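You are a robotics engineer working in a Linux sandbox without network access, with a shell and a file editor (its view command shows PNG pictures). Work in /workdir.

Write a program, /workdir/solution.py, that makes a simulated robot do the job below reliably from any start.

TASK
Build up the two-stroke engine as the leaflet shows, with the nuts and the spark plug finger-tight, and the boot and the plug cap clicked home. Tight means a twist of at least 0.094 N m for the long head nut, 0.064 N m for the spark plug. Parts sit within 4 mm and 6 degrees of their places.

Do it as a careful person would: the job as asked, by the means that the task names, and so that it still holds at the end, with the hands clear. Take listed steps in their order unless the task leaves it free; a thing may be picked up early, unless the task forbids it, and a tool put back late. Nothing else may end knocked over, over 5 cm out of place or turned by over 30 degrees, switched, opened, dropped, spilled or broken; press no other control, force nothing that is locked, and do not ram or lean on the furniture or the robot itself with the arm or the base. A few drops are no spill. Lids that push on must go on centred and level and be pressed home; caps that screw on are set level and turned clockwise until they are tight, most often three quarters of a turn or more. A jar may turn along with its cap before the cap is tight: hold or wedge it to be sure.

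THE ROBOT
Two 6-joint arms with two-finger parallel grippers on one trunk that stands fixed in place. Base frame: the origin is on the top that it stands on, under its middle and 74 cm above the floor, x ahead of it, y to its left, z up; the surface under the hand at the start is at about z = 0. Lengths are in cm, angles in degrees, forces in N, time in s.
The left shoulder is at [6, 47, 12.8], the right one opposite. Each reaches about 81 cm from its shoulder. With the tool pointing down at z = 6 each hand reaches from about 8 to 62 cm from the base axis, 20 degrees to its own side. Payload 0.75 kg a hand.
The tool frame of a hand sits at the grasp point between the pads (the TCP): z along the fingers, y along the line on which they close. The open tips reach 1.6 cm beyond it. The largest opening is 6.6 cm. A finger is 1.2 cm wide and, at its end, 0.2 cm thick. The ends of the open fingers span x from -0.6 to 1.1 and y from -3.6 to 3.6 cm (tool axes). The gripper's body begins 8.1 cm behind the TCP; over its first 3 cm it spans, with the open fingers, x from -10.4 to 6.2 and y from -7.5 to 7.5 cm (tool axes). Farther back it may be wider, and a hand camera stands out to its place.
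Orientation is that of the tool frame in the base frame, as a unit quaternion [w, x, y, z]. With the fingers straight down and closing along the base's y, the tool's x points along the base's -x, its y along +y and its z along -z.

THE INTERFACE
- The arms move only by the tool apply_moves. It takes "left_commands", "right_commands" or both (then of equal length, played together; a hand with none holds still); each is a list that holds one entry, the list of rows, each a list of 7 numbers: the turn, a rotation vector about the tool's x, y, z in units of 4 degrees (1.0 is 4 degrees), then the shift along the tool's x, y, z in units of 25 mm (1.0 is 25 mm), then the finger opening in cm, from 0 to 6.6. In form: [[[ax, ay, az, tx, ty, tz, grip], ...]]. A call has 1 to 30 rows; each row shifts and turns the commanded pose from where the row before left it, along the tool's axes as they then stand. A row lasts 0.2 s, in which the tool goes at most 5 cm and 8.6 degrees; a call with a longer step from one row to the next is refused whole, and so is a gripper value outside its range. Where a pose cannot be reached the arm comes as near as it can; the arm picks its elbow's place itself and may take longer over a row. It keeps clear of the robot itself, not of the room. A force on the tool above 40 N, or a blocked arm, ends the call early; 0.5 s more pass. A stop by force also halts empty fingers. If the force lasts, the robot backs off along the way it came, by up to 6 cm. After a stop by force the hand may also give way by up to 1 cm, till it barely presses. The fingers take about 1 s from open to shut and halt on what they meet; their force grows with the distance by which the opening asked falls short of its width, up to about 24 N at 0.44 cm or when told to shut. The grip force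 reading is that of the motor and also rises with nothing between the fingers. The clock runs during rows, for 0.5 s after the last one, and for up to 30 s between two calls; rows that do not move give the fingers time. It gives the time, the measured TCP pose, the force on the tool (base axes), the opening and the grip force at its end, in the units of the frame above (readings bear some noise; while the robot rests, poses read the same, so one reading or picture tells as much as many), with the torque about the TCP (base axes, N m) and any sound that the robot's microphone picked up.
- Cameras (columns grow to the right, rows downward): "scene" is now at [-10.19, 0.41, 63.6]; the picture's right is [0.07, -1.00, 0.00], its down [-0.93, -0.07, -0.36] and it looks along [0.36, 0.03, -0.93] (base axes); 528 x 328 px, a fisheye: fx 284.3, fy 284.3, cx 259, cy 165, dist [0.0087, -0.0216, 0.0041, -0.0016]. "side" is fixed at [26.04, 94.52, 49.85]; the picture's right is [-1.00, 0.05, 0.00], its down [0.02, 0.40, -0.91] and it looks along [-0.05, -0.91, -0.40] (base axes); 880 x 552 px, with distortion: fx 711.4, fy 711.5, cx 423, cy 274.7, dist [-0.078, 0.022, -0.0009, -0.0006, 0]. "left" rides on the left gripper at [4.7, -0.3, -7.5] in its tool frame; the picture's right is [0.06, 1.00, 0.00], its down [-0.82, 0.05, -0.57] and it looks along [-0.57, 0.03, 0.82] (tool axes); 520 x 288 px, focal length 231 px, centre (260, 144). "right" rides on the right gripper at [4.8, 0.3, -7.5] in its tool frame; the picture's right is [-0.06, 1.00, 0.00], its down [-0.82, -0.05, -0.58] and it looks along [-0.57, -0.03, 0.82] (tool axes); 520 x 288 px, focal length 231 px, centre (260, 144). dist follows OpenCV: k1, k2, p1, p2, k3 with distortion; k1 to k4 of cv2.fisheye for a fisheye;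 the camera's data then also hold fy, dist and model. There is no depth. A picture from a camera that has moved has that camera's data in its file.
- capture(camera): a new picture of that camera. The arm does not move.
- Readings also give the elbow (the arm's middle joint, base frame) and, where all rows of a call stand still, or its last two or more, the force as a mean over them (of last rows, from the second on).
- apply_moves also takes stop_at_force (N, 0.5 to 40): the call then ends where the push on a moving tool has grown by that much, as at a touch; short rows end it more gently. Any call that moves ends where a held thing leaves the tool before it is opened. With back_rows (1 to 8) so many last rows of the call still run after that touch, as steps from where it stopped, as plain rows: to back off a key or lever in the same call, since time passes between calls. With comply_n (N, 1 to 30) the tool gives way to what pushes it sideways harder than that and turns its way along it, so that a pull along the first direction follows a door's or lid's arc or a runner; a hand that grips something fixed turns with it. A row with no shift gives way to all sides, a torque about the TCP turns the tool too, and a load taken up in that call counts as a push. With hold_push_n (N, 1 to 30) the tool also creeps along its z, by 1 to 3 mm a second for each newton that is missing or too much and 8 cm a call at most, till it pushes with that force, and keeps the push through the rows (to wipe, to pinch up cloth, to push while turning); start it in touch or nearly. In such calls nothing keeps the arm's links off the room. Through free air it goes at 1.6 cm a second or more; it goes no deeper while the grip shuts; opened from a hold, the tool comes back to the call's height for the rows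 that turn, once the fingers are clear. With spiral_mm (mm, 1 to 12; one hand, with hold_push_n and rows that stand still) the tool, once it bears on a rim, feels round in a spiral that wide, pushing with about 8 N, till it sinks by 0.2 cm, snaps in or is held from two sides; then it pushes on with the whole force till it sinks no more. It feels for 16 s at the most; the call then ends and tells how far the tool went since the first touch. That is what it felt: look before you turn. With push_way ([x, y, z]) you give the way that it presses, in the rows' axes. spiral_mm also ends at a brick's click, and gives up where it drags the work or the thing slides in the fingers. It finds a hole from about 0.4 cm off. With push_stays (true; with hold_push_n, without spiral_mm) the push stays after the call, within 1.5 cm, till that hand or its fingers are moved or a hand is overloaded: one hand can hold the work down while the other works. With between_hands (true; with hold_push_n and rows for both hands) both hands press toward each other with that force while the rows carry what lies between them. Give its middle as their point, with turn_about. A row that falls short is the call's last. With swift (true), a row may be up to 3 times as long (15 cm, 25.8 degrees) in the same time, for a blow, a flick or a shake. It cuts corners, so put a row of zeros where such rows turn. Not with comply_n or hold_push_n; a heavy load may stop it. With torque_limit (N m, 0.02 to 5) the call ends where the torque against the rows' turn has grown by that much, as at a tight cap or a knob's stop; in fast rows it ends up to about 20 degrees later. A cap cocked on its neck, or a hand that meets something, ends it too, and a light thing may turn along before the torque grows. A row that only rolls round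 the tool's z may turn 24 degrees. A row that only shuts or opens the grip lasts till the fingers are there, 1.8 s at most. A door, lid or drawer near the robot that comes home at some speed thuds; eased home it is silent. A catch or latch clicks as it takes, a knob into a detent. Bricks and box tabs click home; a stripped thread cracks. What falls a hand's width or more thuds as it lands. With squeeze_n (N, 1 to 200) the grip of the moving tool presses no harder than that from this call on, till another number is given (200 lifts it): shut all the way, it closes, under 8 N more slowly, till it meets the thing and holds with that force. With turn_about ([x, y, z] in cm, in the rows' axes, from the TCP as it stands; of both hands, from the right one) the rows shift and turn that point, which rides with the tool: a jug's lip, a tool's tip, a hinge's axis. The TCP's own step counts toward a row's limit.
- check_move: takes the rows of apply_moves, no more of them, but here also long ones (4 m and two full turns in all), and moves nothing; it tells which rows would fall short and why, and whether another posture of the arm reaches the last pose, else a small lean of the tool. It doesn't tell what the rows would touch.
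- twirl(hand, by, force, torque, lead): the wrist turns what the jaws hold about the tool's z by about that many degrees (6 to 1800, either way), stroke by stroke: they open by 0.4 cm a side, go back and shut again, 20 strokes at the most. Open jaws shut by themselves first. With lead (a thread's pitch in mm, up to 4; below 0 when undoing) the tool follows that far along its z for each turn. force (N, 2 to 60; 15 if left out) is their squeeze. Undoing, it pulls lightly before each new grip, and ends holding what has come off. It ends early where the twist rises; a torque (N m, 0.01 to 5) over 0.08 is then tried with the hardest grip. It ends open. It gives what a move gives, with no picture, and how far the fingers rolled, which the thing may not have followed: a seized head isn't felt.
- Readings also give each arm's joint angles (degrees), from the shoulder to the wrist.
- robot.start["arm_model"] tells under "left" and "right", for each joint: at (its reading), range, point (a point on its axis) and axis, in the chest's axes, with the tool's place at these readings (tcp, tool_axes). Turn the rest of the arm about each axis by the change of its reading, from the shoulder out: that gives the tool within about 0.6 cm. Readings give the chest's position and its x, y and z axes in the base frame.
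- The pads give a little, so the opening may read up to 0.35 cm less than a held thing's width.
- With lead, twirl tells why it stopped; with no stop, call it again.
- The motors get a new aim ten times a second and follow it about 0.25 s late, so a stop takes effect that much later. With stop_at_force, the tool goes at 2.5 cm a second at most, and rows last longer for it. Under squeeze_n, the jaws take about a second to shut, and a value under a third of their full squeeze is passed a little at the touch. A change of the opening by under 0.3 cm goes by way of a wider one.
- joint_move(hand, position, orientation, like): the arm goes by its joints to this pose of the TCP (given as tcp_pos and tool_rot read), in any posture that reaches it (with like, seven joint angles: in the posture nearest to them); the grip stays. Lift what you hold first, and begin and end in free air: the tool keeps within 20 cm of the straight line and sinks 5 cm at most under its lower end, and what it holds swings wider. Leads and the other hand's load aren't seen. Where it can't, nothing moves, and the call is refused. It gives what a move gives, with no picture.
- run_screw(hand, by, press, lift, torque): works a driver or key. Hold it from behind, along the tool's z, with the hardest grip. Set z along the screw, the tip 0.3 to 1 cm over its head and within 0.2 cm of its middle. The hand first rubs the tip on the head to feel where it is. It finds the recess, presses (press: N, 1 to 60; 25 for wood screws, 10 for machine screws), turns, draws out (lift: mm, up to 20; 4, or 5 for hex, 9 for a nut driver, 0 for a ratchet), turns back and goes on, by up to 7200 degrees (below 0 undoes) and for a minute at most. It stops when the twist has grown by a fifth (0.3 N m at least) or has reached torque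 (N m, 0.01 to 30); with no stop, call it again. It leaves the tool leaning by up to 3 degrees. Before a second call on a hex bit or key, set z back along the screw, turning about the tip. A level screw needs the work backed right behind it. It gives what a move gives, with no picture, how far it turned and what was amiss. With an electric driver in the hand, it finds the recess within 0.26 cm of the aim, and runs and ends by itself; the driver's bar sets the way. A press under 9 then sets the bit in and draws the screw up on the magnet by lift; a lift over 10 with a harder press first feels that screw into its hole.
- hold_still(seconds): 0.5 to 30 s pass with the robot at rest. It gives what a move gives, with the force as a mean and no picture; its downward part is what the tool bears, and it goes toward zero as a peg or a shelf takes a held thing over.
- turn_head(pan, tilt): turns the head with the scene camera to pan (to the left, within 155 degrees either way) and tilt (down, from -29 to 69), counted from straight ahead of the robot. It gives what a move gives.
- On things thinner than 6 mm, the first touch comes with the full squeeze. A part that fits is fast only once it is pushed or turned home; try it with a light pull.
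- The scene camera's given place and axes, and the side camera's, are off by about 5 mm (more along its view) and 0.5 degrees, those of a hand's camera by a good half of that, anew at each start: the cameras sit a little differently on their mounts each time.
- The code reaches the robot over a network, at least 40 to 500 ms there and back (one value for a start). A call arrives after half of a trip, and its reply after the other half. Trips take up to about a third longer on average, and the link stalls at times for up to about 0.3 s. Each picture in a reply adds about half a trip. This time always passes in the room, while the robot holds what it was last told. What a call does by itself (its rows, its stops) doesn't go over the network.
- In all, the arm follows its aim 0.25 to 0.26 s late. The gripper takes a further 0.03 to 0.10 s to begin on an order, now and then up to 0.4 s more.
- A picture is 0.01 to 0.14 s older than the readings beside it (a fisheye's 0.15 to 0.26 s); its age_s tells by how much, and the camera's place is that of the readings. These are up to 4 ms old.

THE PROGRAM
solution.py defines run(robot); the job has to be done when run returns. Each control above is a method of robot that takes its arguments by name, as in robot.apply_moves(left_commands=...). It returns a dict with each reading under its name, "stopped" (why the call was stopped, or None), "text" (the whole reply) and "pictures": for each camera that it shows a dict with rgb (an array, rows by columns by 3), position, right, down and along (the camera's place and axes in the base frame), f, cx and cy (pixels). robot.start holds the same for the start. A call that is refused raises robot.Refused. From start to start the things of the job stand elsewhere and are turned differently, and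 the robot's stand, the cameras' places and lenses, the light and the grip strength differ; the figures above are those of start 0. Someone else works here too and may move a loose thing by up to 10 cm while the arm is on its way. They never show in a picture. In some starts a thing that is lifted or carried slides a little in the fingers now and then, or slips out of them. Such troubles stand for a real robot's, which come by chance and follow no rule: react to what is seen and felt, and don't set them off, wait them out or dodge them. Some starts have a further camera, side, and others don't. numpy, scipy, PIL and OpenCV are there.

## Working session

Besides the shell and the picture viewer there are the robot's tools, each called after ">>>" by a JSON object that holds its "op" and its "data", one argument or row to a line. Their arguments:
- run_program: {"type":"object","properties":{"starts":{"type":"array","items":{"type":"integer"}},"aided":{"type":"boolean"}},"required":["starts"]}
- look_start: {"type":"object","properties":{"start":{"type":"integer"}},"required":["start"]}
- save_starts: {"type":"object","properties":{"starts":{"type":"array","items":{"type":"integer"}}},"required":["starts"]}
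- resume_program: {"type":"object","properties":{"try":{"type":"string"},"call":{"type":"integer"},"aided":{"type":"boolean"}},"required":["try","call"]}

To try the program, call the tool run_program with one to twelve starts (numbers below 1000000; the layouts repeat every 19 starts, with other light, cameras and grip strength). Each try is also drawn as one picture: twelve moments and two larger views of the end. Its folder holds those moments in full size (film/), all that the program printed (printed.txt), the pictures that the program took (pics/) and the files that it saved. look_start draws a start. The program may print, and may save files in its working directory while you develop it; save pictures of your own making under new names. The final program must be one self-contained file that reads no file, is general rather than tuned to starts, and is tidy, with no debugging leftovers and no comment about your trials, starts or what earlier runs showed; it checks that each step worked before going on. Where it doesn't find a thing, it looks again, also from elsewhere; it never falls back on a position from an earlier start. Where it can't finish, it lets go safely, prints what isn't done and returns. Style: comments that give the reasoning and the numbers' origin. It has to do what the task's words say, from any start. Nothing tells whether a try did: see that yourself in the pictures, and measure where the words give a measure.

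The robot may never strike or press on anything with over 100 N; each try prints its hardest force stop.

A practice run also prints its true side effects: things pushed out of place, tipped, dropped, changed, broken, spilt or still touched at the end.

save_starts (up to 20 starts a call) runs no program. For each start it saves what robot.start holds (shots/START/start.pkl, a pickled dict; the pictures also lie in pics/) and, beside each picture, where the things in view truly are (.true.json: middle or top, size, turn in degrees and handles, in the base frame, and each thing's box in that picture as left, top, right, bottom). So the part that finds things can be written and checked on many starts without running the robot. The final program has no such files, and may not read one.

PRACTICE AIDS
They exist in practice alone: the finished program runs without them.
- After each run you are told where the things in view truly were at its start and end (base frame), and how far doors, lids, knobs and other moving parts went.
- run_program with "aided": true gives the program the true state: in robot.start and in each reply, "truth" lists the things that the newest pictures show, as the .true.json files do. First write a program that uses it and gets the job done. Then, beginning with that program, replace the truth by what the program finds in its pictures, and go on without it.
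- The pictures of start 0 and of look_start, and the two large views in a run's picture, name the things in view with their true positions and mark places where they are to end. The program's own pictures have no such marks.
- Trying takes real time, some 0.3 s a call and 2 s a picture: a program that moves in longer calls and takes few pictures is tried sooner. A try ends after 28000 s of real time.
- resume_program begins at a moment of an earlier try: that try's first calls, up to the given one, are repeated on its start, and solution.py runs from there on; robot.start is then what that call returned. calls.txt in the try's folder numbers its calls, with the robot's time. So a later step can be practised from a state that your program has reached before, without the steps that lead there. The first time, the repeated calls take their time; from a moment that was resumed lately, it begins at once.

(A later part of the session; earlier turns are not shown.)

>>> {"op": "run_program", "data": {
  "starts": [19,20,22,25,26,28,29,30,32,34,35,36],
  "aided": true
}}

```text
start 19: the program ran to its end; ended at 120 s after 48 calls; force stops 0; side effects: none; picture: runs/014_start19/film.png
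truly, at the start (base frame, cm): green base gasket middle [13.5, 31.5, 2.0], turned -90.0 degrees; finned cylinder barrel middle [26.0, 19.7, 4.2], turned -90.0 degrees; copper head gasket middle [25.0, 31.5, 2.0], turned -90.0 degrees; cylinder head middle [33.9, -17.1, 2.2], turned 92.0 degrees; thick head washer middle [12.0, -16.0, 2.0], turned -90.0 degrees; thick head washer middle [12.0, -21.0, 2.0], turned -90.0 degrees; thick head washer middle [12.0, -26.0, 2.0], turned -90.0 degrees; thick head washer middle [12.0, -31.0, 2.0], turned -90.0 degrees; reed valve block middle [4.4, 19.1, 2.4], turned -33.0 degrees; long head nut middle [29.7, -5.3, 2.1], turned -34.0 degrees; long head nut middle [32.3, -33.6, 2.1], turned -29.0 degrees; long head nut middle [32.3, 1.4, 2.1], turned 21.0 degrees; long head nut middle [29.8, -45.1, 1.2], turned -26.0 degrees; spark plug middle [27.5, -22.0, 4.3], turned -5.0 degrees; red plug cap middle [24.9, -40.3, 2.7], turned -144.0 degrees; rubber inlet boot middle [36.4, 16.1, 1.6], turned 97.0 degrees
truly, at the end (base frame, cm): green base gasket middle [13.5, 31.5, 2.0], turned -90.0 degrees; finned cylinder barrel middle [26.0, 19.7, 4.2], turned -90.0 degrees; copper head gasket middle [25.0, 31.5, 2.0], turned -90.0 degrees; cylinder head middle [33.9, -17.1, 2.2], turned 92.0 degrees; thick head washer middle [12.0, -16.0, 2.0], turned -90.0 degrees; thick head washer middle [12.0, -21.0, 2.0], turned -90.0 degrees; thick head washer middle [12.0, -26.0, 2.0], turned -90.0 degrees; thick head washer middle [12.0, -31.0, 2.0], turned -90.0 degrees; reed valve block middle [4.4, 19.1, 2.4], turned -33.0 degrees; long head nut middle [29.7, -5.3, 2.1], turned -34.0 degrees; long head nut middle [32.3, -33.6,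 2.1], turned -29.0 degrees; long head nut middle [32.3, 1.4, 2.1], turned 21.0 degrees; long head nut middle [29.8, -45.1, 1.2], turned -26.0 degrees; spark plug middle [27.5, -22.0, 4.3], turned -5.0 degrees; red plug cap middle [24.9, -40.3, 2.7], turned -144.0 degrees; rubber inlet boot middle [36.4, 16.1, 1.6], turned 97.0 degrees

start 20: the program ran to its end; ended at 118 s after 48 calls; force stops 0; side effects: none; picture: runs/014_start20/film.png
truly, at the start (base frame, cm): green base gasket middle [23.5, 31.5, 2.0], turned -90.0 degrees; finned cylinder barrel middle [44.7, 17.0, 4.0], turned 92.0 degrees; copper head gasket middle [35.0, 31.5, 2.0], turned -90.0 degrees; cylinder head middle [41.6, -34.1, 2.3], turned 50.0 degrees; thick head washer middle [22.0, -16.0, 2.0], turned -90.0 degrees; thick head washer middle [22.0, -21.0, 2.0], turned -90.0 degrees; thick head washer middle [22.0, -26.0, 2.0], turned -90.0 degrees; thick head washer middle [22.0, -31.0, 2.0], turned -90.0 degrees; reed valve block middle [27.0, 49.9, 2.4], turned 1.0 degrees; long head nut middle [20.4, 10.5, 2.1], turned 105.0 degrees; long head nut middle [11.7, -15.2, 1.2], turned 41.0 degrees; long head nut middle [16.0, -36.7, 1.2], turned 166.0 degrees; long head nut middle [27.6, -12.1, 2.1], turned 138.0 degrees; spark plug middle [39.5, -2.3, 4.3], turned 119.0 degrees; red plug cap middle [17.8, -19.8, 3.6], turned 89.0 degrees; rubber inlet boot middle [9.0, 15.4, 1.6], turned 34.0 degrees
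truly, at the end (base frame, cm): green base gasket middle [23.5, 31.5, 2.0], turned -90.0 degrees; finned cylinder barrel middle [44.7, 17.0, 4.0], turned 92.0 degrees; copper head gasket middle [35.0, 31.5, 2.0], turned -90.0 degrees; cylinder head middle [41.6, -34.1, 2.3], turned 50.0 degrees; thick head washer middle [22.0, -16.0, 2.0], turned -90.0 degrees; thick head washer middle [22.0, -21.0, 2.0], turned -90.0 degrees; thick head washer middle [22.0, -26.0, 2.0], turned -90.0 degrees; thick head washer middle [22.0, -31.0, 2.0], turned -90.0 degrees; reed valve block middle [27.0, 49.9, 2.4], turned 1.0 degrees; long head nut middle [20.4, 10.5, 2.1], turned 105.0 degrees; long head nut middle [11.7, -15.2, 1.2], turned 41.0 degrees; long head nut middle [16.0, -36.7, 1.2], turned 166.0 degrees; long head nut middle [27.6, -12.1, 2.1], turned 138.0 degrees; spark plug middle [39.5, -2.3, 4.3], turned 119.0 degrees; red plug cap middle [17.8, -19.8, 3.6], turned 89.0 degrees; rubber inlet boot middle [9.0, 15.4, 1.6], turned 34.0 degrees

start 22: the program ran to its end; ended at 115 s after 46 calls; force stops 0; side effects: none; picture: runs/014_start22/film.png
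truly, at the start (base frame, cm): green base gasket middle [28.5, 26.5, 2.0], turned -90.0 degrees; finned cylinder barrel middle [46.8, 7.8, 4.2], turned -108.0 degrees; copper head gasket middle [40.0, 26.5, 2.0], turned -90.0 degrees; cylinder head middle [45.8, -44.6, 2.0], turned -137.0 degrees; thick head washer middle [27.0, -21.0, 2.0], turned -90.0 degrees; thick head washer middle [27.0, -26.0, 2.0], turned -90.0 degrees; thick head washer middle [27.0, -31.0, 2.0], turned -90.0 degrees; thick head washer middle [27.0, -36.0, 2.0], turned -90.0 degrees; reed valve block middle [20.6, 17.6, 2.4], turned 160.0 degrees; long head nut middle [31.0, -34.3, 2.1], turned 75.0 degrees; long head nut middle [17.0, -32.5, 1.2], turned -120.0 degrees; long head nut middle [50.3, -16.7, 0.7], turned 89.0 degrees; long head nut middle [6.5, -29.1, 1.2], turned -124.0 degrees; spark plug middle [29.8, -46.2, 3.4], turned -162.0 degrees; red plug cap middle [49.7, -23.0, 2.7], turned 30.0 degrees; rubber inlet boot middle [36.7, 36.1, 2.0], turned 140.0 degrees
truly, at the end (base frame, cm): green base gasket middle [28.5, 26.5, 2.0], turned -90.0 degrees; finned cylinder barrel middle [46.8, 7.8, 4.2], turned -108.0 degrees; copper head gasket middle [40.0, 26.5, 2.0], turned -90.0 degrees; cylinder head middle [45.8, -44.6, 2.0], turned -137.0 degrees; thick head washer middle [27.0, -21.0, 2.0], turned -90.0 degrees; thick head washer middle [27.0, -26.0, 2.0], turned -90.0 degrees; thick head washer middle [27.0, -31.0, 2.0], turned -90.0 degrees; thick head washer middle [27.0, -36.0, 2.0], turned -90.0 degrees; reed valve block middle [20.6, 17.6, 2.4], turned 160.0 degrees; long head nut middle [31.0, -34.3, 2.1], turned 75.0 degrees; long head nut middle [17.0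, -32.5, 1.2], turned -120.0 degrees; long head nut middle [50.3, -16.7, 0.7], turned 89.0 degrees; long head nut middle [6.5, -29.1, 1.2], turned -124.0 degrees; spark plug middle [29.8, -46.2, 3.4], turned -162.0 degrees; red plug cap middle [49.7, -23.0, 2.7], turned 30.0 degrees; rubber inlet boot middle [36.7, 36.1, 2.0], turned 140.0 degrees

start 25: the program ran to its end; ended at 127 s after 47 calls; force stops 0; side effects: none; picture: runs/014_start25/film.png
truly, at the start (base frame, cm): green base gasket middle [28.5, 36.5, 2.0], turned -90.0 degrees; finned cylinder barrel middle [37.7, 25.8, 4.2], turned 18.0 degrees; copper head gasket middle [40.0, 36.5, 2.0], turned -90.0 degrees; cylinder head middle [19.3, -25.3, 2.0], turned 126.0 degrees; thick head washer middle [27.0, -11.0, 2.0], turned -90.0 degrees; thick head washer middle [27.0, -16.0, 2.0], turned -90.0 degrees; thick head washer middle [27.0, -21.0, 2.0], turned -90.0 degrees; thick head washer middle [27.0, -26.0, 2.0], turned -90.0 degrees; reed valve block middle [26.7, 48.8, 2.1], turned -173.0 degrees; long head nut middle [44.0, -39.8, 1.2], turned 154.0 degrees; long head nut middle [50.7, -1.5, 1.2], turned 70.0 degrees; long head nut middle [32.7, -12.5, 2.1], turned 52.0 degrees; long head nut middle [48.1, -15.0, 2.1], turned 89.0 degrees; spark plug middle [46.6, -1.1, 4.3], turned 76.0 degrees; red plug cap middle [51.9, -32.6, 2.7], turned -1.0 degrees; rubber inlet boot middle [24.1, 16.1, 2.5], turned -158.0 degrees
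truly, at the end (base frame, cm): green base gasket middle [28.5, 36.5, 2.0], turned -90.0 degrees; finned cylinder barrel middle [37.7, 25.8, 4.2], turned 18.0 degrees; copper head gasket middle [40.0, 36.5, 2.0], turned -90.0 degrees; cylinder head middle [19.3, -25.3, 2.0], turned 126.0 degrees; thick head washer middle [27.0, -11.0, 2.0], turned -90.0 degrees; thick head washer middle [27.0, -16.0, 2.0], turned -90.0 degrees; thick head washer middle [27.0, -21.0, 2.0], turned -90.0 degrees; thick head washer middle [27.0, -26.0, 2.0], turned -90.0 degrees; reed valve block middle [26.7, 48.8, 2.1], turned -173.0 degrees; long head nut middle [44.0, -39.8, 1.2], turned 154.0 degrees; long head nut middle [50.7, -1.5, 1.2], turned 70.0 degrees; long head nut middle [32.7, -12.5, 2.1], turned 52.0 degrees; long head nut middle [48.1, -15.0, 2.1], turned 89.0 degrees; spark plug middle [46.6, -1.1, 4.3], turned 76.0 degrees; red plug cap middle [51.9, -32.6, 2.7], turned -1.0 degrees; rubber inlet boot middle [24.1, 16.1, 2.5], turned -158.0 degrees

start 26: the program ran to its end; ended at 108 s after 46 calls; force stops 0; side effects: none; picture: runs/014_start26/film.png
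truly, at the start (base frame, cm): green base gasket middle [23.5, 31.5, 2.0], turned -90.0 degrees; finned cylinder barrel middle [43.0, 22.7, 4.2], turned 97.0 degrees; copper head gasket middle [35.0, 31.5, 2.0], turned -90.0 degrees; cylinder head middle [24.0, -44.6, 1.4], turned -160.0 degrees; thick head washer middle [22.0, -16.0, 2.0], turned -90.0 degrees; thick head washer middle [22.0, -21.0, 2.0], turned -90.0 degrees; thick head washer middle [22.0, -26.0, 2.0], turned -90.0 degrees; thick head washer middle [22.0, -31.0, 2.0], turned -90.0 degrees; reed valve block middle [15.9, 27.2, 2.4], turned -28.0 degrees; long head nut middle [39.4, -20.3, 2.1], turned -103.0 degrees; long head nut middle [31.5, -13.6, 2.1], turned -13.0 degrees; long head nut middle [38.9, 4.1, 2.1], turned 100.0 degrees; long head nut middle [36.7, -12.1, 2.1], turned -126.0 degrees; spark plug middle [46.9, -10.4, 1.6], turned 108.0 degrees; red plug cap middle [48.5, -27.9, 2.7], turned 10.0 degrees; rubber inlet boot middle [42.9, -6.2, 2.5], turned 4.0 degrees
truly, at the end (base frame, cm): green base gasket middle [23.5, 31.5, 2.0], turned -90.0 degrees; finned cylinder barrel middle [43.0, 22.7, 4.2], turned 97.0 degrees; copper head gasket middle [35.0, 31.5, 2.0], turned -90.0 degrees; cylinder head middle [24.0, -44.6, 1.4], turned -160.0 degrees; thick head washer middle [22.0, -16.0, 2.0], turned -90.0 degrees; thick head washer middle [22.0, -21.0, 2.0], turned -90.0 degrees; thick head washer middle [22.0, -26.0, 2.0], turned -90.0 degrees; thick head washer middle [22.0, -31.0, 2.0], turned -90.0 degrees; reed valve block middle [15.9, 27.2, 2.4], turned -28.0 degrees; long head nut middle [39.4, -20.3, 2.1], turned -103.0 degrees; long head nut middle [31.5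, -13.6, 2.1], turned -13.0 degrees; long head nut middle [38.9, 4.1, 2.1], turned 100.0 degrees; long head nut middle [36.7, -12.1, 2.1], turned -126.0 degrees; spark plug middle [46.9, -10.4, 1.6], turned 108.0 degrees; red plug cap middle [48.5, -27.9, 2.7], turned 10.0 degrees; rubber inlet boot middle [42.9, -6.2, 2.5], turned 4.0 degrees

start 28: the program ran to its end; ended at 108 s after 48 calls; force stops 0; side effects: none; picture: runs/014_start28/film.png
truly, at the start (base frame, cm): green base gasket middle [28.5, 26.5, 2.0], turned -90.0 degrees; finned cylinder barrel middle [41.0, 14.7, 4.2], turned -90.0 degrees; copper head gasket middle [40.0, 26.5, 2.0], turned -90.0 degrees; cylinder head middle [18.9, -21.5, 2.0], turned -21.0 degrees; thick head washer middle [27.0, -21.0, 2.0], turned -90.0 degrees; thick head washer middle [27.0, -26.0, 2.0], turned -90.0 degrees; thick head washer middle [27.0, -31.0, 2.0], turned -90.0 degrees; thick head washer middle [27.0, -36.0, 2.0], turned -90.0 degrees; reed valve block middle [48.1, 16.4, 3.3], turned -23.0 degrees; long head nut middle [22.6, 7.1, 2.1], turned -39.0 degrees; long head nut middle [37.0, -36.2, 2.1], turned -60.0 degrees; long head nut middle [47.3, -7.0, 2.1], turned 91.0 degrees; long head nut middle [52.3, -41.3, 1.2], turned 0.0 degrees; spark plug middle [46.5, -42.9, 3.4], turned 36.0 degrees; red plug cap middle [51.4, -16.2, 2.7], turned -121.0 degrees; rubber inlet boot middle [31.1, -21.1, 2.5], turned 17.0 degrees
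truly, at the end (base frame, cm): green base gasket middle [28.5, 26.5, 2.0], turned -90.0 degrees; finned cylinder barrel middle [41.0, 14.7, 4.2], turned -90.0 degrees; copper head gasket middle [40.0, 26.5, 2.0], turned -90.0 degrees; cylinder head middle [18.9, -21.5, 2.0], turned -21.0 degrees; thick head washer middle [27.0, -21.0, 2.0], turned -90.0 degrees; thick head washer middle [27.0, -26.0, 2.0], turned -90.0 degrees; thick head washer middle [27.0, -31.0, 2.0], turned -90.0 degrees; thick head washer middle [27.0, -36.0, 2.0], turned -90.0 degrees; reed valve block middle [48.1, 16.4, 3.3], turned -23.0 degrees; long head nut middle [22.6, 7.1, 2.1], turned -39.0 degrees; long head nut middle [37.0, -36.2, 2.1], turned -60.0 degrees; long head nut middle [47.3, -7.0, 2.1], turned 91.0 degrees; long head nut middle [52.3, -41.3, 1.2], turned 0.0 degrees; spark plug middle [46.5, -42.9, 3.4], turned 36.0 degrees; red plug cap middle [51.4, -16.2, 2.7], turned -121.0 degrees; rubber inlet boot middle [31.1, -21.1, 2.5], turned 17.0 degrees

start 29: the program ran to its end; ended at 122 s after 48 calls; force stops 0; side effects: none; picture: runs/014_start29/film.png
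truly, at the start (base frame, cm): green base gasket middle [23.5, 31.5, 2.0], turned -90.0 degrees; finned cylinder barrel middle [46.6, 32.7, 3.8], turned 5.0 degrees; copper head gasket middle [35.0, 31.5, 2.0], turned -90.0 degrees; cylinder head middle [41.7, -18.5, 2.3], turned 136.0 degrees; thick head washer middle [22.0, -16.0, 2.0], turned -90.0 degrees; thick head washer middle [22.0, -21.0, 2.0], turned -90.0 degrees; thick head washer middle [22.0, -26.0, 2.0], turned -90.0 degrees; thick head washer middle [22.0, -31.0, 2.0], turned -90.0 degrees; reed valve block middle [20.3, 16.5, 2.6], turned -159.0 degrees; long head nut middle [33.6, -32.9, 2.1], turned 125.0 degrees; long head nut middle [18.3, 8.4, 2.1], turned -1.0 degrees; long head nut middle [37.3, -32.8, 2.1], turned -70.0 degrees; long head nut middle [19.6, -36.2, 2.1], turned -45.0 degrees; spark plug middle [12.5, -13.5, 0.8], turned -50.0 degrees; red plug cap middle [17.8, -20.6, 3.6], turned 53.0 degrees; rubber inlet boot middle [43.0, 10.1, 2.5], turned 104.0 degrees
truly, at the end (base frame, cm): green base gasket middle [23.5, 31.5, 2.0], turned -90.0 degrees; finned cylinder barrel middle [46.6, 32.7, 3.8], turned 5.0 degrees; copper head gasket middle [35.0, 31.5, 2.0], turned -90.0 degrees; cylinder head middle [41.7, -18.5, 2.3], turned 136.0 degrees; thick head washer middle [22.0, -16.0, 2.0], turned -90.0 degrees; thick head washer middle [22.0, -21.0, 2.0], turned -90.0 degrees; thick head washer middle [22.0, -26.0, 2.0], turned -90.0 degrees; thick head washer middle [22.0, -31.0, 2.0], turned -90.0 degrees; reed valve block middle [20.3, 16.5, 2.6], turned -159.0 degrees; long head nut middle [33.6, -32.9, 2.1], turned 125.0 degrees; long head nut middle [18.3, 8.4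, 2.1], turned -1.0 degrees; long head nut middle [37.3, -32.8, 2.1], turned -70.0 degrees; long head nut middle [19.6, -36.2, 2.1], turned -45.0 degrees; spark plug middle [12.5, -13.5, 0.8], turned -50.0 degrees; red plug cap middle [17.8, -20.6, 3.6], turned 53.0 degrees; rubber inlet boot middle [43.0, 10.1, 2.5], turned 104.0 degrees

start 30: the program ran to its end; ended at 105 s after 46 calls; force stops 0; side effects: none; picture: runs/014_start30/film.png
truly, at the start (base frame, cm): green base gasket middle [28.5, 36.5, 2.0], turned -90.0 degrees; finned cylinder barrel middle [18.2, 31.0, 3.7], turned 109.0 degrees; copper head gasket middle [40.0, 36.5, 2.0], turned -90.0 degrees; cylinder head middle [15.7, -4.3, 1.4], turned 21.0 degrees; thick head washer middle [27.0, -11.0, 2.0], turned -90.0 degrees; thick head washer middle [27.0, -16.0, 2.0], turned -90.0 degrees; thick head washer middle [27.0, -21.0, 2.0], turned -90.0 degrees; thick head washer middle [27.0, -26.0, 2.0], turned -90.0 degrees; reed valve block middle [31.2, 46.2, 2.4], turned 59.0 degrees; long head nut middle [50.4, -14.1, 1.2], turned 72.0 degrees; long head nut middle [45.3, -19.9, 2.1], turned -88.0 degrees; long head nut middle [8.2, -18.6, 1.2], turned 146.0 degrees; long head nut middle [44.0, -35.3, 1.2], turned 25.0 degrees; spark plug middle [44.5, -23.0, 4.3], turned -105.0 degrees; red plug cap middle [52.5, -26.2, 2.7], turned -8.0 degrees; rubber inlet boot middle [51.3, 21.8, 1.6], turned 83.0 degrees
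truly, at the end (base frame, cm): green base gasket middle [28.5, 36.5, 2.0], turned -90.0 degrees; finned cylinder barrel middle [18.2, 31.0, 3.7], turned 109.0 degrees; copper head gasket middle [40.0, 36.5, 2.0], turned -90.0 degrees; cylinder head middle [15.7, -4.3, 1.4], turned 21.0 degrees; thick head washer middle [27.0, -11.0, 2.0], turned -90.0 degrees; thick head washer middle [27.0, -16.0, 2.0], turned -90.0 degrees; thick head washer middle [27.0, -21.0, 2.0], turned -90.0 degrees; thick head washer middle [27.0, -26.0, 2.0], turned -90.0 degrees; reed valve block middle [31.2, 46.2, 2.4], turned 59.0 degrees; long head nut middle [50.4, -14.1, 1.2], turned 72.0 degrees; long head nut middle [45.3, -19.9, 2.1], turned -88.0 degrees; long head nut middle [8.2, -18.6, 1.2], turned 146.0 degrees; long head nut middle [44.0, -35.3, 1.2], turned 25.0 degrees; spark plug middle [44.5, -23.0, 4.3], turned -105.0 degrees; red plug cap middle [52.5, -26.2, 2.7], turned -8.0 degrees; rubber inlet boot middle [51.3, 21.8, 1.6], turned 83.0 degrees
truly, parts that move: oil drum pump crank turns from 0 (shut) to 340 (open) degrees: 0 at the start, 0 to 0 on the way, 0 at the end

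start 32: the program ran to its end; ended at 107 s after 46 calls; force stops 0; side effects: none; picture: runs/014_start32/film.png
truly, at the start (base frame, cm): green base gasket middle [28.5, 36.5, 2.0], turned -90.0 degrees; finned cylinder barrel middle [48.1, 11.7, 4.2], turned -68.0 degrees; copper head gasket middle [40.0, 36.5, 2.0], turned -90.0 degrees; cylinder head middle [40.5, -40.3, 1.4], turned 81.0 degrees; thick head washer middle [27.0, -11.0, 2.0], turned -90.0 degrees; thick head washer middle [27.0, -16.0, 2.0], turned -90.0 degrees; thick head washer middle [27.0, -21.0, 2.0], turned -90.0 degrees; thick head washer middle [27.0, -26.0, 2.0], turned -90.0 degrees; reed valve block middle [24.5, 23.4, 3.3], turned 21.0 degrees; long head nut middle [5.9, -18.7, 1.2], turned 141.0 degrees; long head nut middle [20.9, -12.6, 1.2], turned 126.0 degrees; long head nut middle [20.6, -9.1, 0.7], turned -90.0 degrees; long head nut middle [44.5, -22.0, 2.1], turned -63.0 degrees; spark plug middle [54.7, -22.8, 0.8], turned -80.0 degrees; red plug cap middle [24.2, -4.5, 3.6], turned -109.0 degrees; rubber inlet boot middle [13.8, 18.5, 1.6], turned 34.0 degrees
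truly, at the end (base frame, cm): green base gasket middle [28.5, 36.5, 2.0], turned -90.0 degrees; finned cylinder barrel middle [48.1, 11.7, 4.2], turned -68.0 degrees; copper head gasket middle [40.0, 36.5, 2.0], turned -90.0 degrees; cylinder head middle [40.5, -40.3, 1.4], turned 81.0 degrees; thick head washer middle [27.0, -16.0, 2.0], turned -90.0 degrees; reed valve block middle [24.5, 23.4, 3.3], turned 21.0 degrees; long head nut middle [5.9, -18.7, 1.2], turned 141.0 degrees; long head nut middle [20.9, -12.6, 1.2], turned 126.0 degrees; long head nut middle [20.6, -9.1, 0.7], turned -90.0 degrees; spark plug middle [54.7, -22.8, 0.8], turned -80.0 degrees; red plug cap middle [24.2, -4.5, 3.6], turned -109.0 degrees; rubber inlet boot middle [13.8, 18.5, 1.6], turned 34.0 degrees; crankcase middle [34.5, 6.5, 11.5], turned -90.0 degrees; engine job board middle [35.5, 6.5, 1.8], turned -90.0 degrees
truly, parts that move: oil drum pump crank turns from 0 (shut) to 340 (open) degrees: 0 at the start, 0 to 0 on the way, 0 at the end

start 34: the program ran to its end; ended at 106 s after 47 calls; force stops 0; side effects: none; picture: runs/014_start34/film.png
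truly, at the start (base frame, cm): green base gasket middle [28.5, 36.5, 2.0], turned -90.0 degrees; finned cylinder barrel middle [41.0, 24.7, 4.2], turned -90.0 degrees; copper head gasket middle [40.0, 36.5, 2.0], turned -90.0 degrees; cylinder head middle [37.0, -30.4, 2.3], turned -96.0 degrees; thick head washer middle [27.0, -11.0, 2.0], turned -90.0 degrees; thick head washer middle [27.0, -16.0, 2.0], turned -90.0 degrees; thick head washer middle [27.0, -21.0, 2.0], turned -90.0 degrees; thick head washer middle [27.0, -26.0, 2.0], turned -90.0 degrees; reed valve block middle [18.3, 37.5, 2.1], turned 96.0 degrees; long head nut middle [44.7, -7.6, 2.1], turned 107.0 degrees; long head nut middle [23.5, -13.3, 2.1], turned 7.0 degrees; long head nut middle [39.6, -21.0, 2.1], turned -70.0 degrees; long head nut middle [43.1, -29.8, 2.1], turned -138.0 degrees; spark plug middle [50.6, -15.7, 3.4], turned -144.0 degrees; red plug cap middle [20.3, -23.4, 2.7], turned -131.0 degrees; rubber inlet boot middle [50.1, 16.1, 2.0], turned 88.0 degrees
truly, at the end (base frame, cm): green base gasket middle [28.5, 36.5, 2.0], turned -90.0 degrees; finned cylinder barrel middle [41.0, 24.7, 4.2], turned -90.0 degrees; copper head gasket middle [40.0, 36.5, 2.0], turned -90.0 degrees; cylinder head middle [37.0, -30.4, 2.3], turned -96.0 degrees; thick head washer middle [27.0, -11.0, 2.0], turned -90.0 degrees; thick head washer middle [27.0, -16.0, 2.0], turned -90.0 degrees; thick head washer middle [27.0, -21.0, 2.0], turned -90.0 degrees; thick head washer middle [27.0, -26.0, 2.0], turned -90.0 degrees; reed valve block middle [18.3, 37.5, 2.1], turned 96.0 degrees; long head nut middle [44.7, -7.6, 2.1], turned 107.0 degrees; long head nut middle [23.5, -13.3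, 2.1], turned 7.0 degrees; long head nut middle [39.6, -21.0, 2.1], turned -70.0 degrees; long head nut middle [43.1, -29.8, 2.1], turned -138.0 degrees; spark plug middle [50.6, -15.7, 3.4], turned -144.0 degrees; red plug cap middle [20.3, -23.4, 2.7], turned -131.0 degrees; rubber inlet boot middle [50.1, 16.1, 2.0], turned 88.0 degrees

start 35: the program ran to its end; ended at 110 s after 48 calls; force stops 0; side effects: none; picture: runs/014_start35/film.png
truly, at the start (base frame, cm): green base gasket middle [18.5, 31.5, 2.0], turned -90.0 degrees; finned cylinder barrel middle [31.0, 19.7, 4.2], turned -90.0 degrees; copper head gasket middle [30.0, 31.5, 2.0], turned -90.0 degrees; cylinder head middle [4.5, -15.5, 1.4], turned -9.0 degrees; thick head washer middle [17.0, -16.0, 2.0], turned -90.0 degrees; thick head washer middle [17.0, -21.0, 2.0], turned -90.0 degrees; reed valve block middle [42.4, 3.8, 2.1], turned 90.0 degrees; long head nut middle [20.0, 15.7, 2.1], turned 64.0 degrees; long head nut middle [34.2, -26.0, 2.1], turned 41.0 degrees; long head nut middle [27.2, -28.6, 2.1], turned -70.0 degrees; long head nut middle [18.6, -44.7, 1.2], turned -22.0 degrees; spark plug middle [33.4, -40.5, 3.4], turned -163.0 degrees; red plug cap middle [13.0, -31.7, 3.6], turned -1.0 degrees; rubber inlet boot middle [41.4, 26.9, 1.6], turned 84.0 degrees; crankcase middle [24.5, 1.5, 11.5], turned -90.0 degrees; engine job board middle [25.5, 1.5, 1.8], turned -90.0 degrees
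truly, at the end (base frame, cm): green base gasket middle [18.5, 31.5, 2.0], turned -90.0 degrees; finned cylinder barrel middle [31.0, 19.7, 4.2], turned -90.0 degrees; copper head gasket middle [30.0, 31.5, 2.0], turned -90.0 degrees; cylinder head middle [4.5, -15.5, 1.4], turned -9.0 degrees; thick head washer middle [17.0, -16.0, 2.0], turned -90.0 degrees; thick head washer middle [17.0, -21.0, 2.0], turned -90.0 degrees; thick head washer middle [17.0, -26.0, 2.0], turned -90.0 degrees; thick head washer middle [17.0, -31.0, 2.0], turned -90.0 degrees; reed valve block middle [42.4, 3.8, 2.1], turned 90.0 degrees; long head nut middle [20.0, 15.7, 2.1], turned 64.0 degrees; long head nut middle [34.2, -26.0, 2.1], turned 41.0 degrees; long head nut middle [27.2, -28.6, 2.1], turned -70.0 degrees; long head nut middle [18.6, -44.7, 1.2], turned -22.0 degrees; spark plug middle [33.4, -40.5, 3.4], turned -163.0 degrees; red plug cap middle [13.0, -31.7, 3.6], turned -1.0 degrees; rubber inlet boot middle [41.4, 26.9, 1.6], turned 84.0 degrees
truly, parts that move: oil drum pump crank turns from 0 (shut) to 340 (open) degrees: 0 at the start, 0 to 0 on the way, 0 at the end

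start 36: the program ran to its end; ended at 117 s after 47 calls; force stops 0; side effects: none; picture: runs/014_start36/film.png
truly, at the start (base frame, cm): green base gasket middle [28.5, 26.5, 2.0], turned -90.0 degrees; finned cylinder barrel middle [51.1, 26.5, 3.8], turned -50.0 degrees; copper head gasket middle [40.0, 26.5, 2.0], turned -90.0 degrees; cylinder head middle [36.2, -43.5, 2.0], turned 174.0 degrees; thick head washer middle [27.0, -21.0, 2.0], turned -90.0 degrees; thick head washer middle [27.0, -26.0, 2.0], turned -90.0 degrees; thick head washer middle [27.0, -31.0, 2.0], turned -90.0 degrees; thick head washer middle [27.0, -36.0, 2.0], turned -90.0 degrees; reed valve block middle [51.4, 9.0, 2.1], turned -92.0 degrees; long head nut middle [52.1, -33.6, 1.2], turned -4.0 degrees; long head nut middle [46.9, -12.9, 2.1], turned -117.0 degrees; long head nut middle [23.1, -2.6, 2.1], turned -102.0 degrees; long head nut middle [48.2, -6.0, 2.1], turned 133.0 degrees; spark plug middle [21.0, -43.7, 3.4], turned 118.0 degrees; red plug cap middle [29.7, -17.3, 3.6], turned 165.0 degrees; rubber inlet boot middle [21.1, -17.8, 2.1], turned 37.0 degrees
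truly, at the end (base frame, cm): green base gasket middle [28.5, 26.5, 2.0], turned -90.0 degrees; finned cylinder barrel middle [51.1, 26.5, 3.8], turned -50.0 degrees; copper head gasket middle [40.0, 26.5, 2.0], turned -90.0 degrees; cylinder head middle [36.2, -43.5, 2.0], turned 174.0 degrees; thick head washer middle [27.0, -21.0, 2.0], turned -90.0 degrees; thick head washer middle [27.0, -26.0, 2.0], turned -90.0 degrees; thick head washer middle [27.0, -31.0, 2.0], turned -90.0 degrees; thick head washer middle [27.0, -36.0, 2.0], turned -90.0 degrees; reed valve block middle [51.4, 9.0, 2.1], turned -92.0 degrees; long head nut middle [52.1, -33.6, 1.2], turned -4.0 degrees; long head nut middle [46.9, -12.9, 2.1], turned -117.0 degrees; long head nut middle [23.1, -2.6, 2.1], turned -102.0 degrees; long head nut middle [48.2, -6.0, 2.1], turned 133.0 degrees; spark plug middle [21.0, -43.7, 3.4], turned 118.0 degrees; red plug cap middle [29.7, -17.3, 3.6], turned 165.0 degrees; rubber inlet boot middle [21.1, -17.8, 2.1], turned 37.0 degrees
```

```bash
cd /workdir; for d in runs/014*; do echo $d $(grep -v checkpoint $d/log.txt | sed 's/\[0\.[0-9]\{5,\}.*//' | cut -c1-150 | tr '\n' ' ' | sed 's/\[0\.[0-9]*, [0-9., ]*\]//g' | cut -c1-300); done
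```

```text
runs/014_start19 [6 8s] engine [19.79 1.24 0. ] [39.99 -2.36 -0.03] [16 37s] [ 1.09 -0.05 -0.04 -2.47 -0.35 -0.18] [27 68s] [ 0.02 0.19 0.03 -1.18 -0.4 0.13] [48 120s] survey 19
runs/014_start20 [6 11s] engine [29.29 1.22 -0. ] [50.03 -0.33 0.06] [17 41s] [-1.49 0.12 -0.7 3.72 -0.33 -1.45] [28 70s] [-0.53 0.03 -0.44 1.07 0.61 2.16] [48 117s] survey 19
runs/014_start22 [6 8s] engine [34.63 -3.92 -0. ] [54.04 -8.22 0.02] [16 35s] [-1.54 0.34 -0.26 3.59 -2.93 0.54] [28 68s] [-0.31 -0.23 -0.07 -1.91 2.9 -0.12] [46 114s] survey 19
runs/014_start25 [6 11s] engine [34.33 6.29 -0. ] [54.01 5.52 0.01] [16 42s] [ 0.27 0.1 0.1 -0.57 0.76 1.81] [27 70s] [-1. -0.33 0.24 2.26 0.93 3.14] [47 126s] survey 19
runs/014_start26 [6 8s] engine [29.17 1.81 -0. ] [49.34 -0.14 0.01] [16 35s] [-0.03 0.24 0.04 0.86 1.44 0.62] [27 63s] [-1.23 -0.38 -0.21 3.9 1.52 -2.68] [46 108s] survey 19
runs/014_start28 [6 7s] engine [35.1 -3.71 -0. ] [55.85 -5.81 0.03] [16 30s] [ 0.66 -0.15 0.11 -1.46 -0.24 3.68] [28 59s] [-0.76 0.48 -0.26 -0.12 2.26 -1.18] [48 108s] survey 19
runs/014_start29 [6 8s] engine [29.66 2.47 -0. ] [50.35 2.12 0.09] [16 37s] [ 0.34 0.13 -0.15 0.42 -0.13 0.63] [27 67s] [ 0.48 -0.42 -0.11 -1.46 -0.31 1.49] [48 122s] survey 19
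runs/014_start30 [6 10s] engine [34.68 5.53 -0. ] [54.47 -3.14 0.07] [16 36s] [-0.35 -0.21 0.14 -1.25 -1.15 1.4 ] [27 61s] [-0.79 -0.55 0.47 1.9 -1.18 -0.92] [46 104s] survey 19
runs/014_start32 [6 10s] engine [35. 6.24 -0. ] [55.3 6.25 0.05] [16 37s] [ 0.5 0.27 -0.15 -1.63 -1.43 0.77] [27 62s] [-0.2 -0.19 0.18 -0.33 0.11 -3.86] [46 107s] survey 19
runs/014_start34 [6 10s] engine [34.77 6.42 -0. ] [55.25 10.02 0.04] [16 36s] [ 0.02 0.36 -0.4 -0.22 -1.04 -0.83] [27 61s] [-0.43 0.03 0.19 -1.02 1.17 0.5 ] [47 106s] survey 19
runs/014_start35 [6 10s] engine [24.05 0.8 0. ] [44.29 0.8 -0.01] [16 36s] [-0.41 -0.01 0.05 0.35 0.04 -1.45] [28 66s] [-0.86 0.22 -0.23 1.95 0.77 -1.37] [48 110s] survey 19
runs/014_start36 [6 8s] engine [35.08 -3.68 -0. ] [54.56 -5.31 0.06] [16 34s] [ 0.62 0.01 -0.08 -1.14 0.65 1.09] [28 66s] [-1.04 -0.46 -0.21 4.56 -2.41 0.73] [47 116s] survey 19
```

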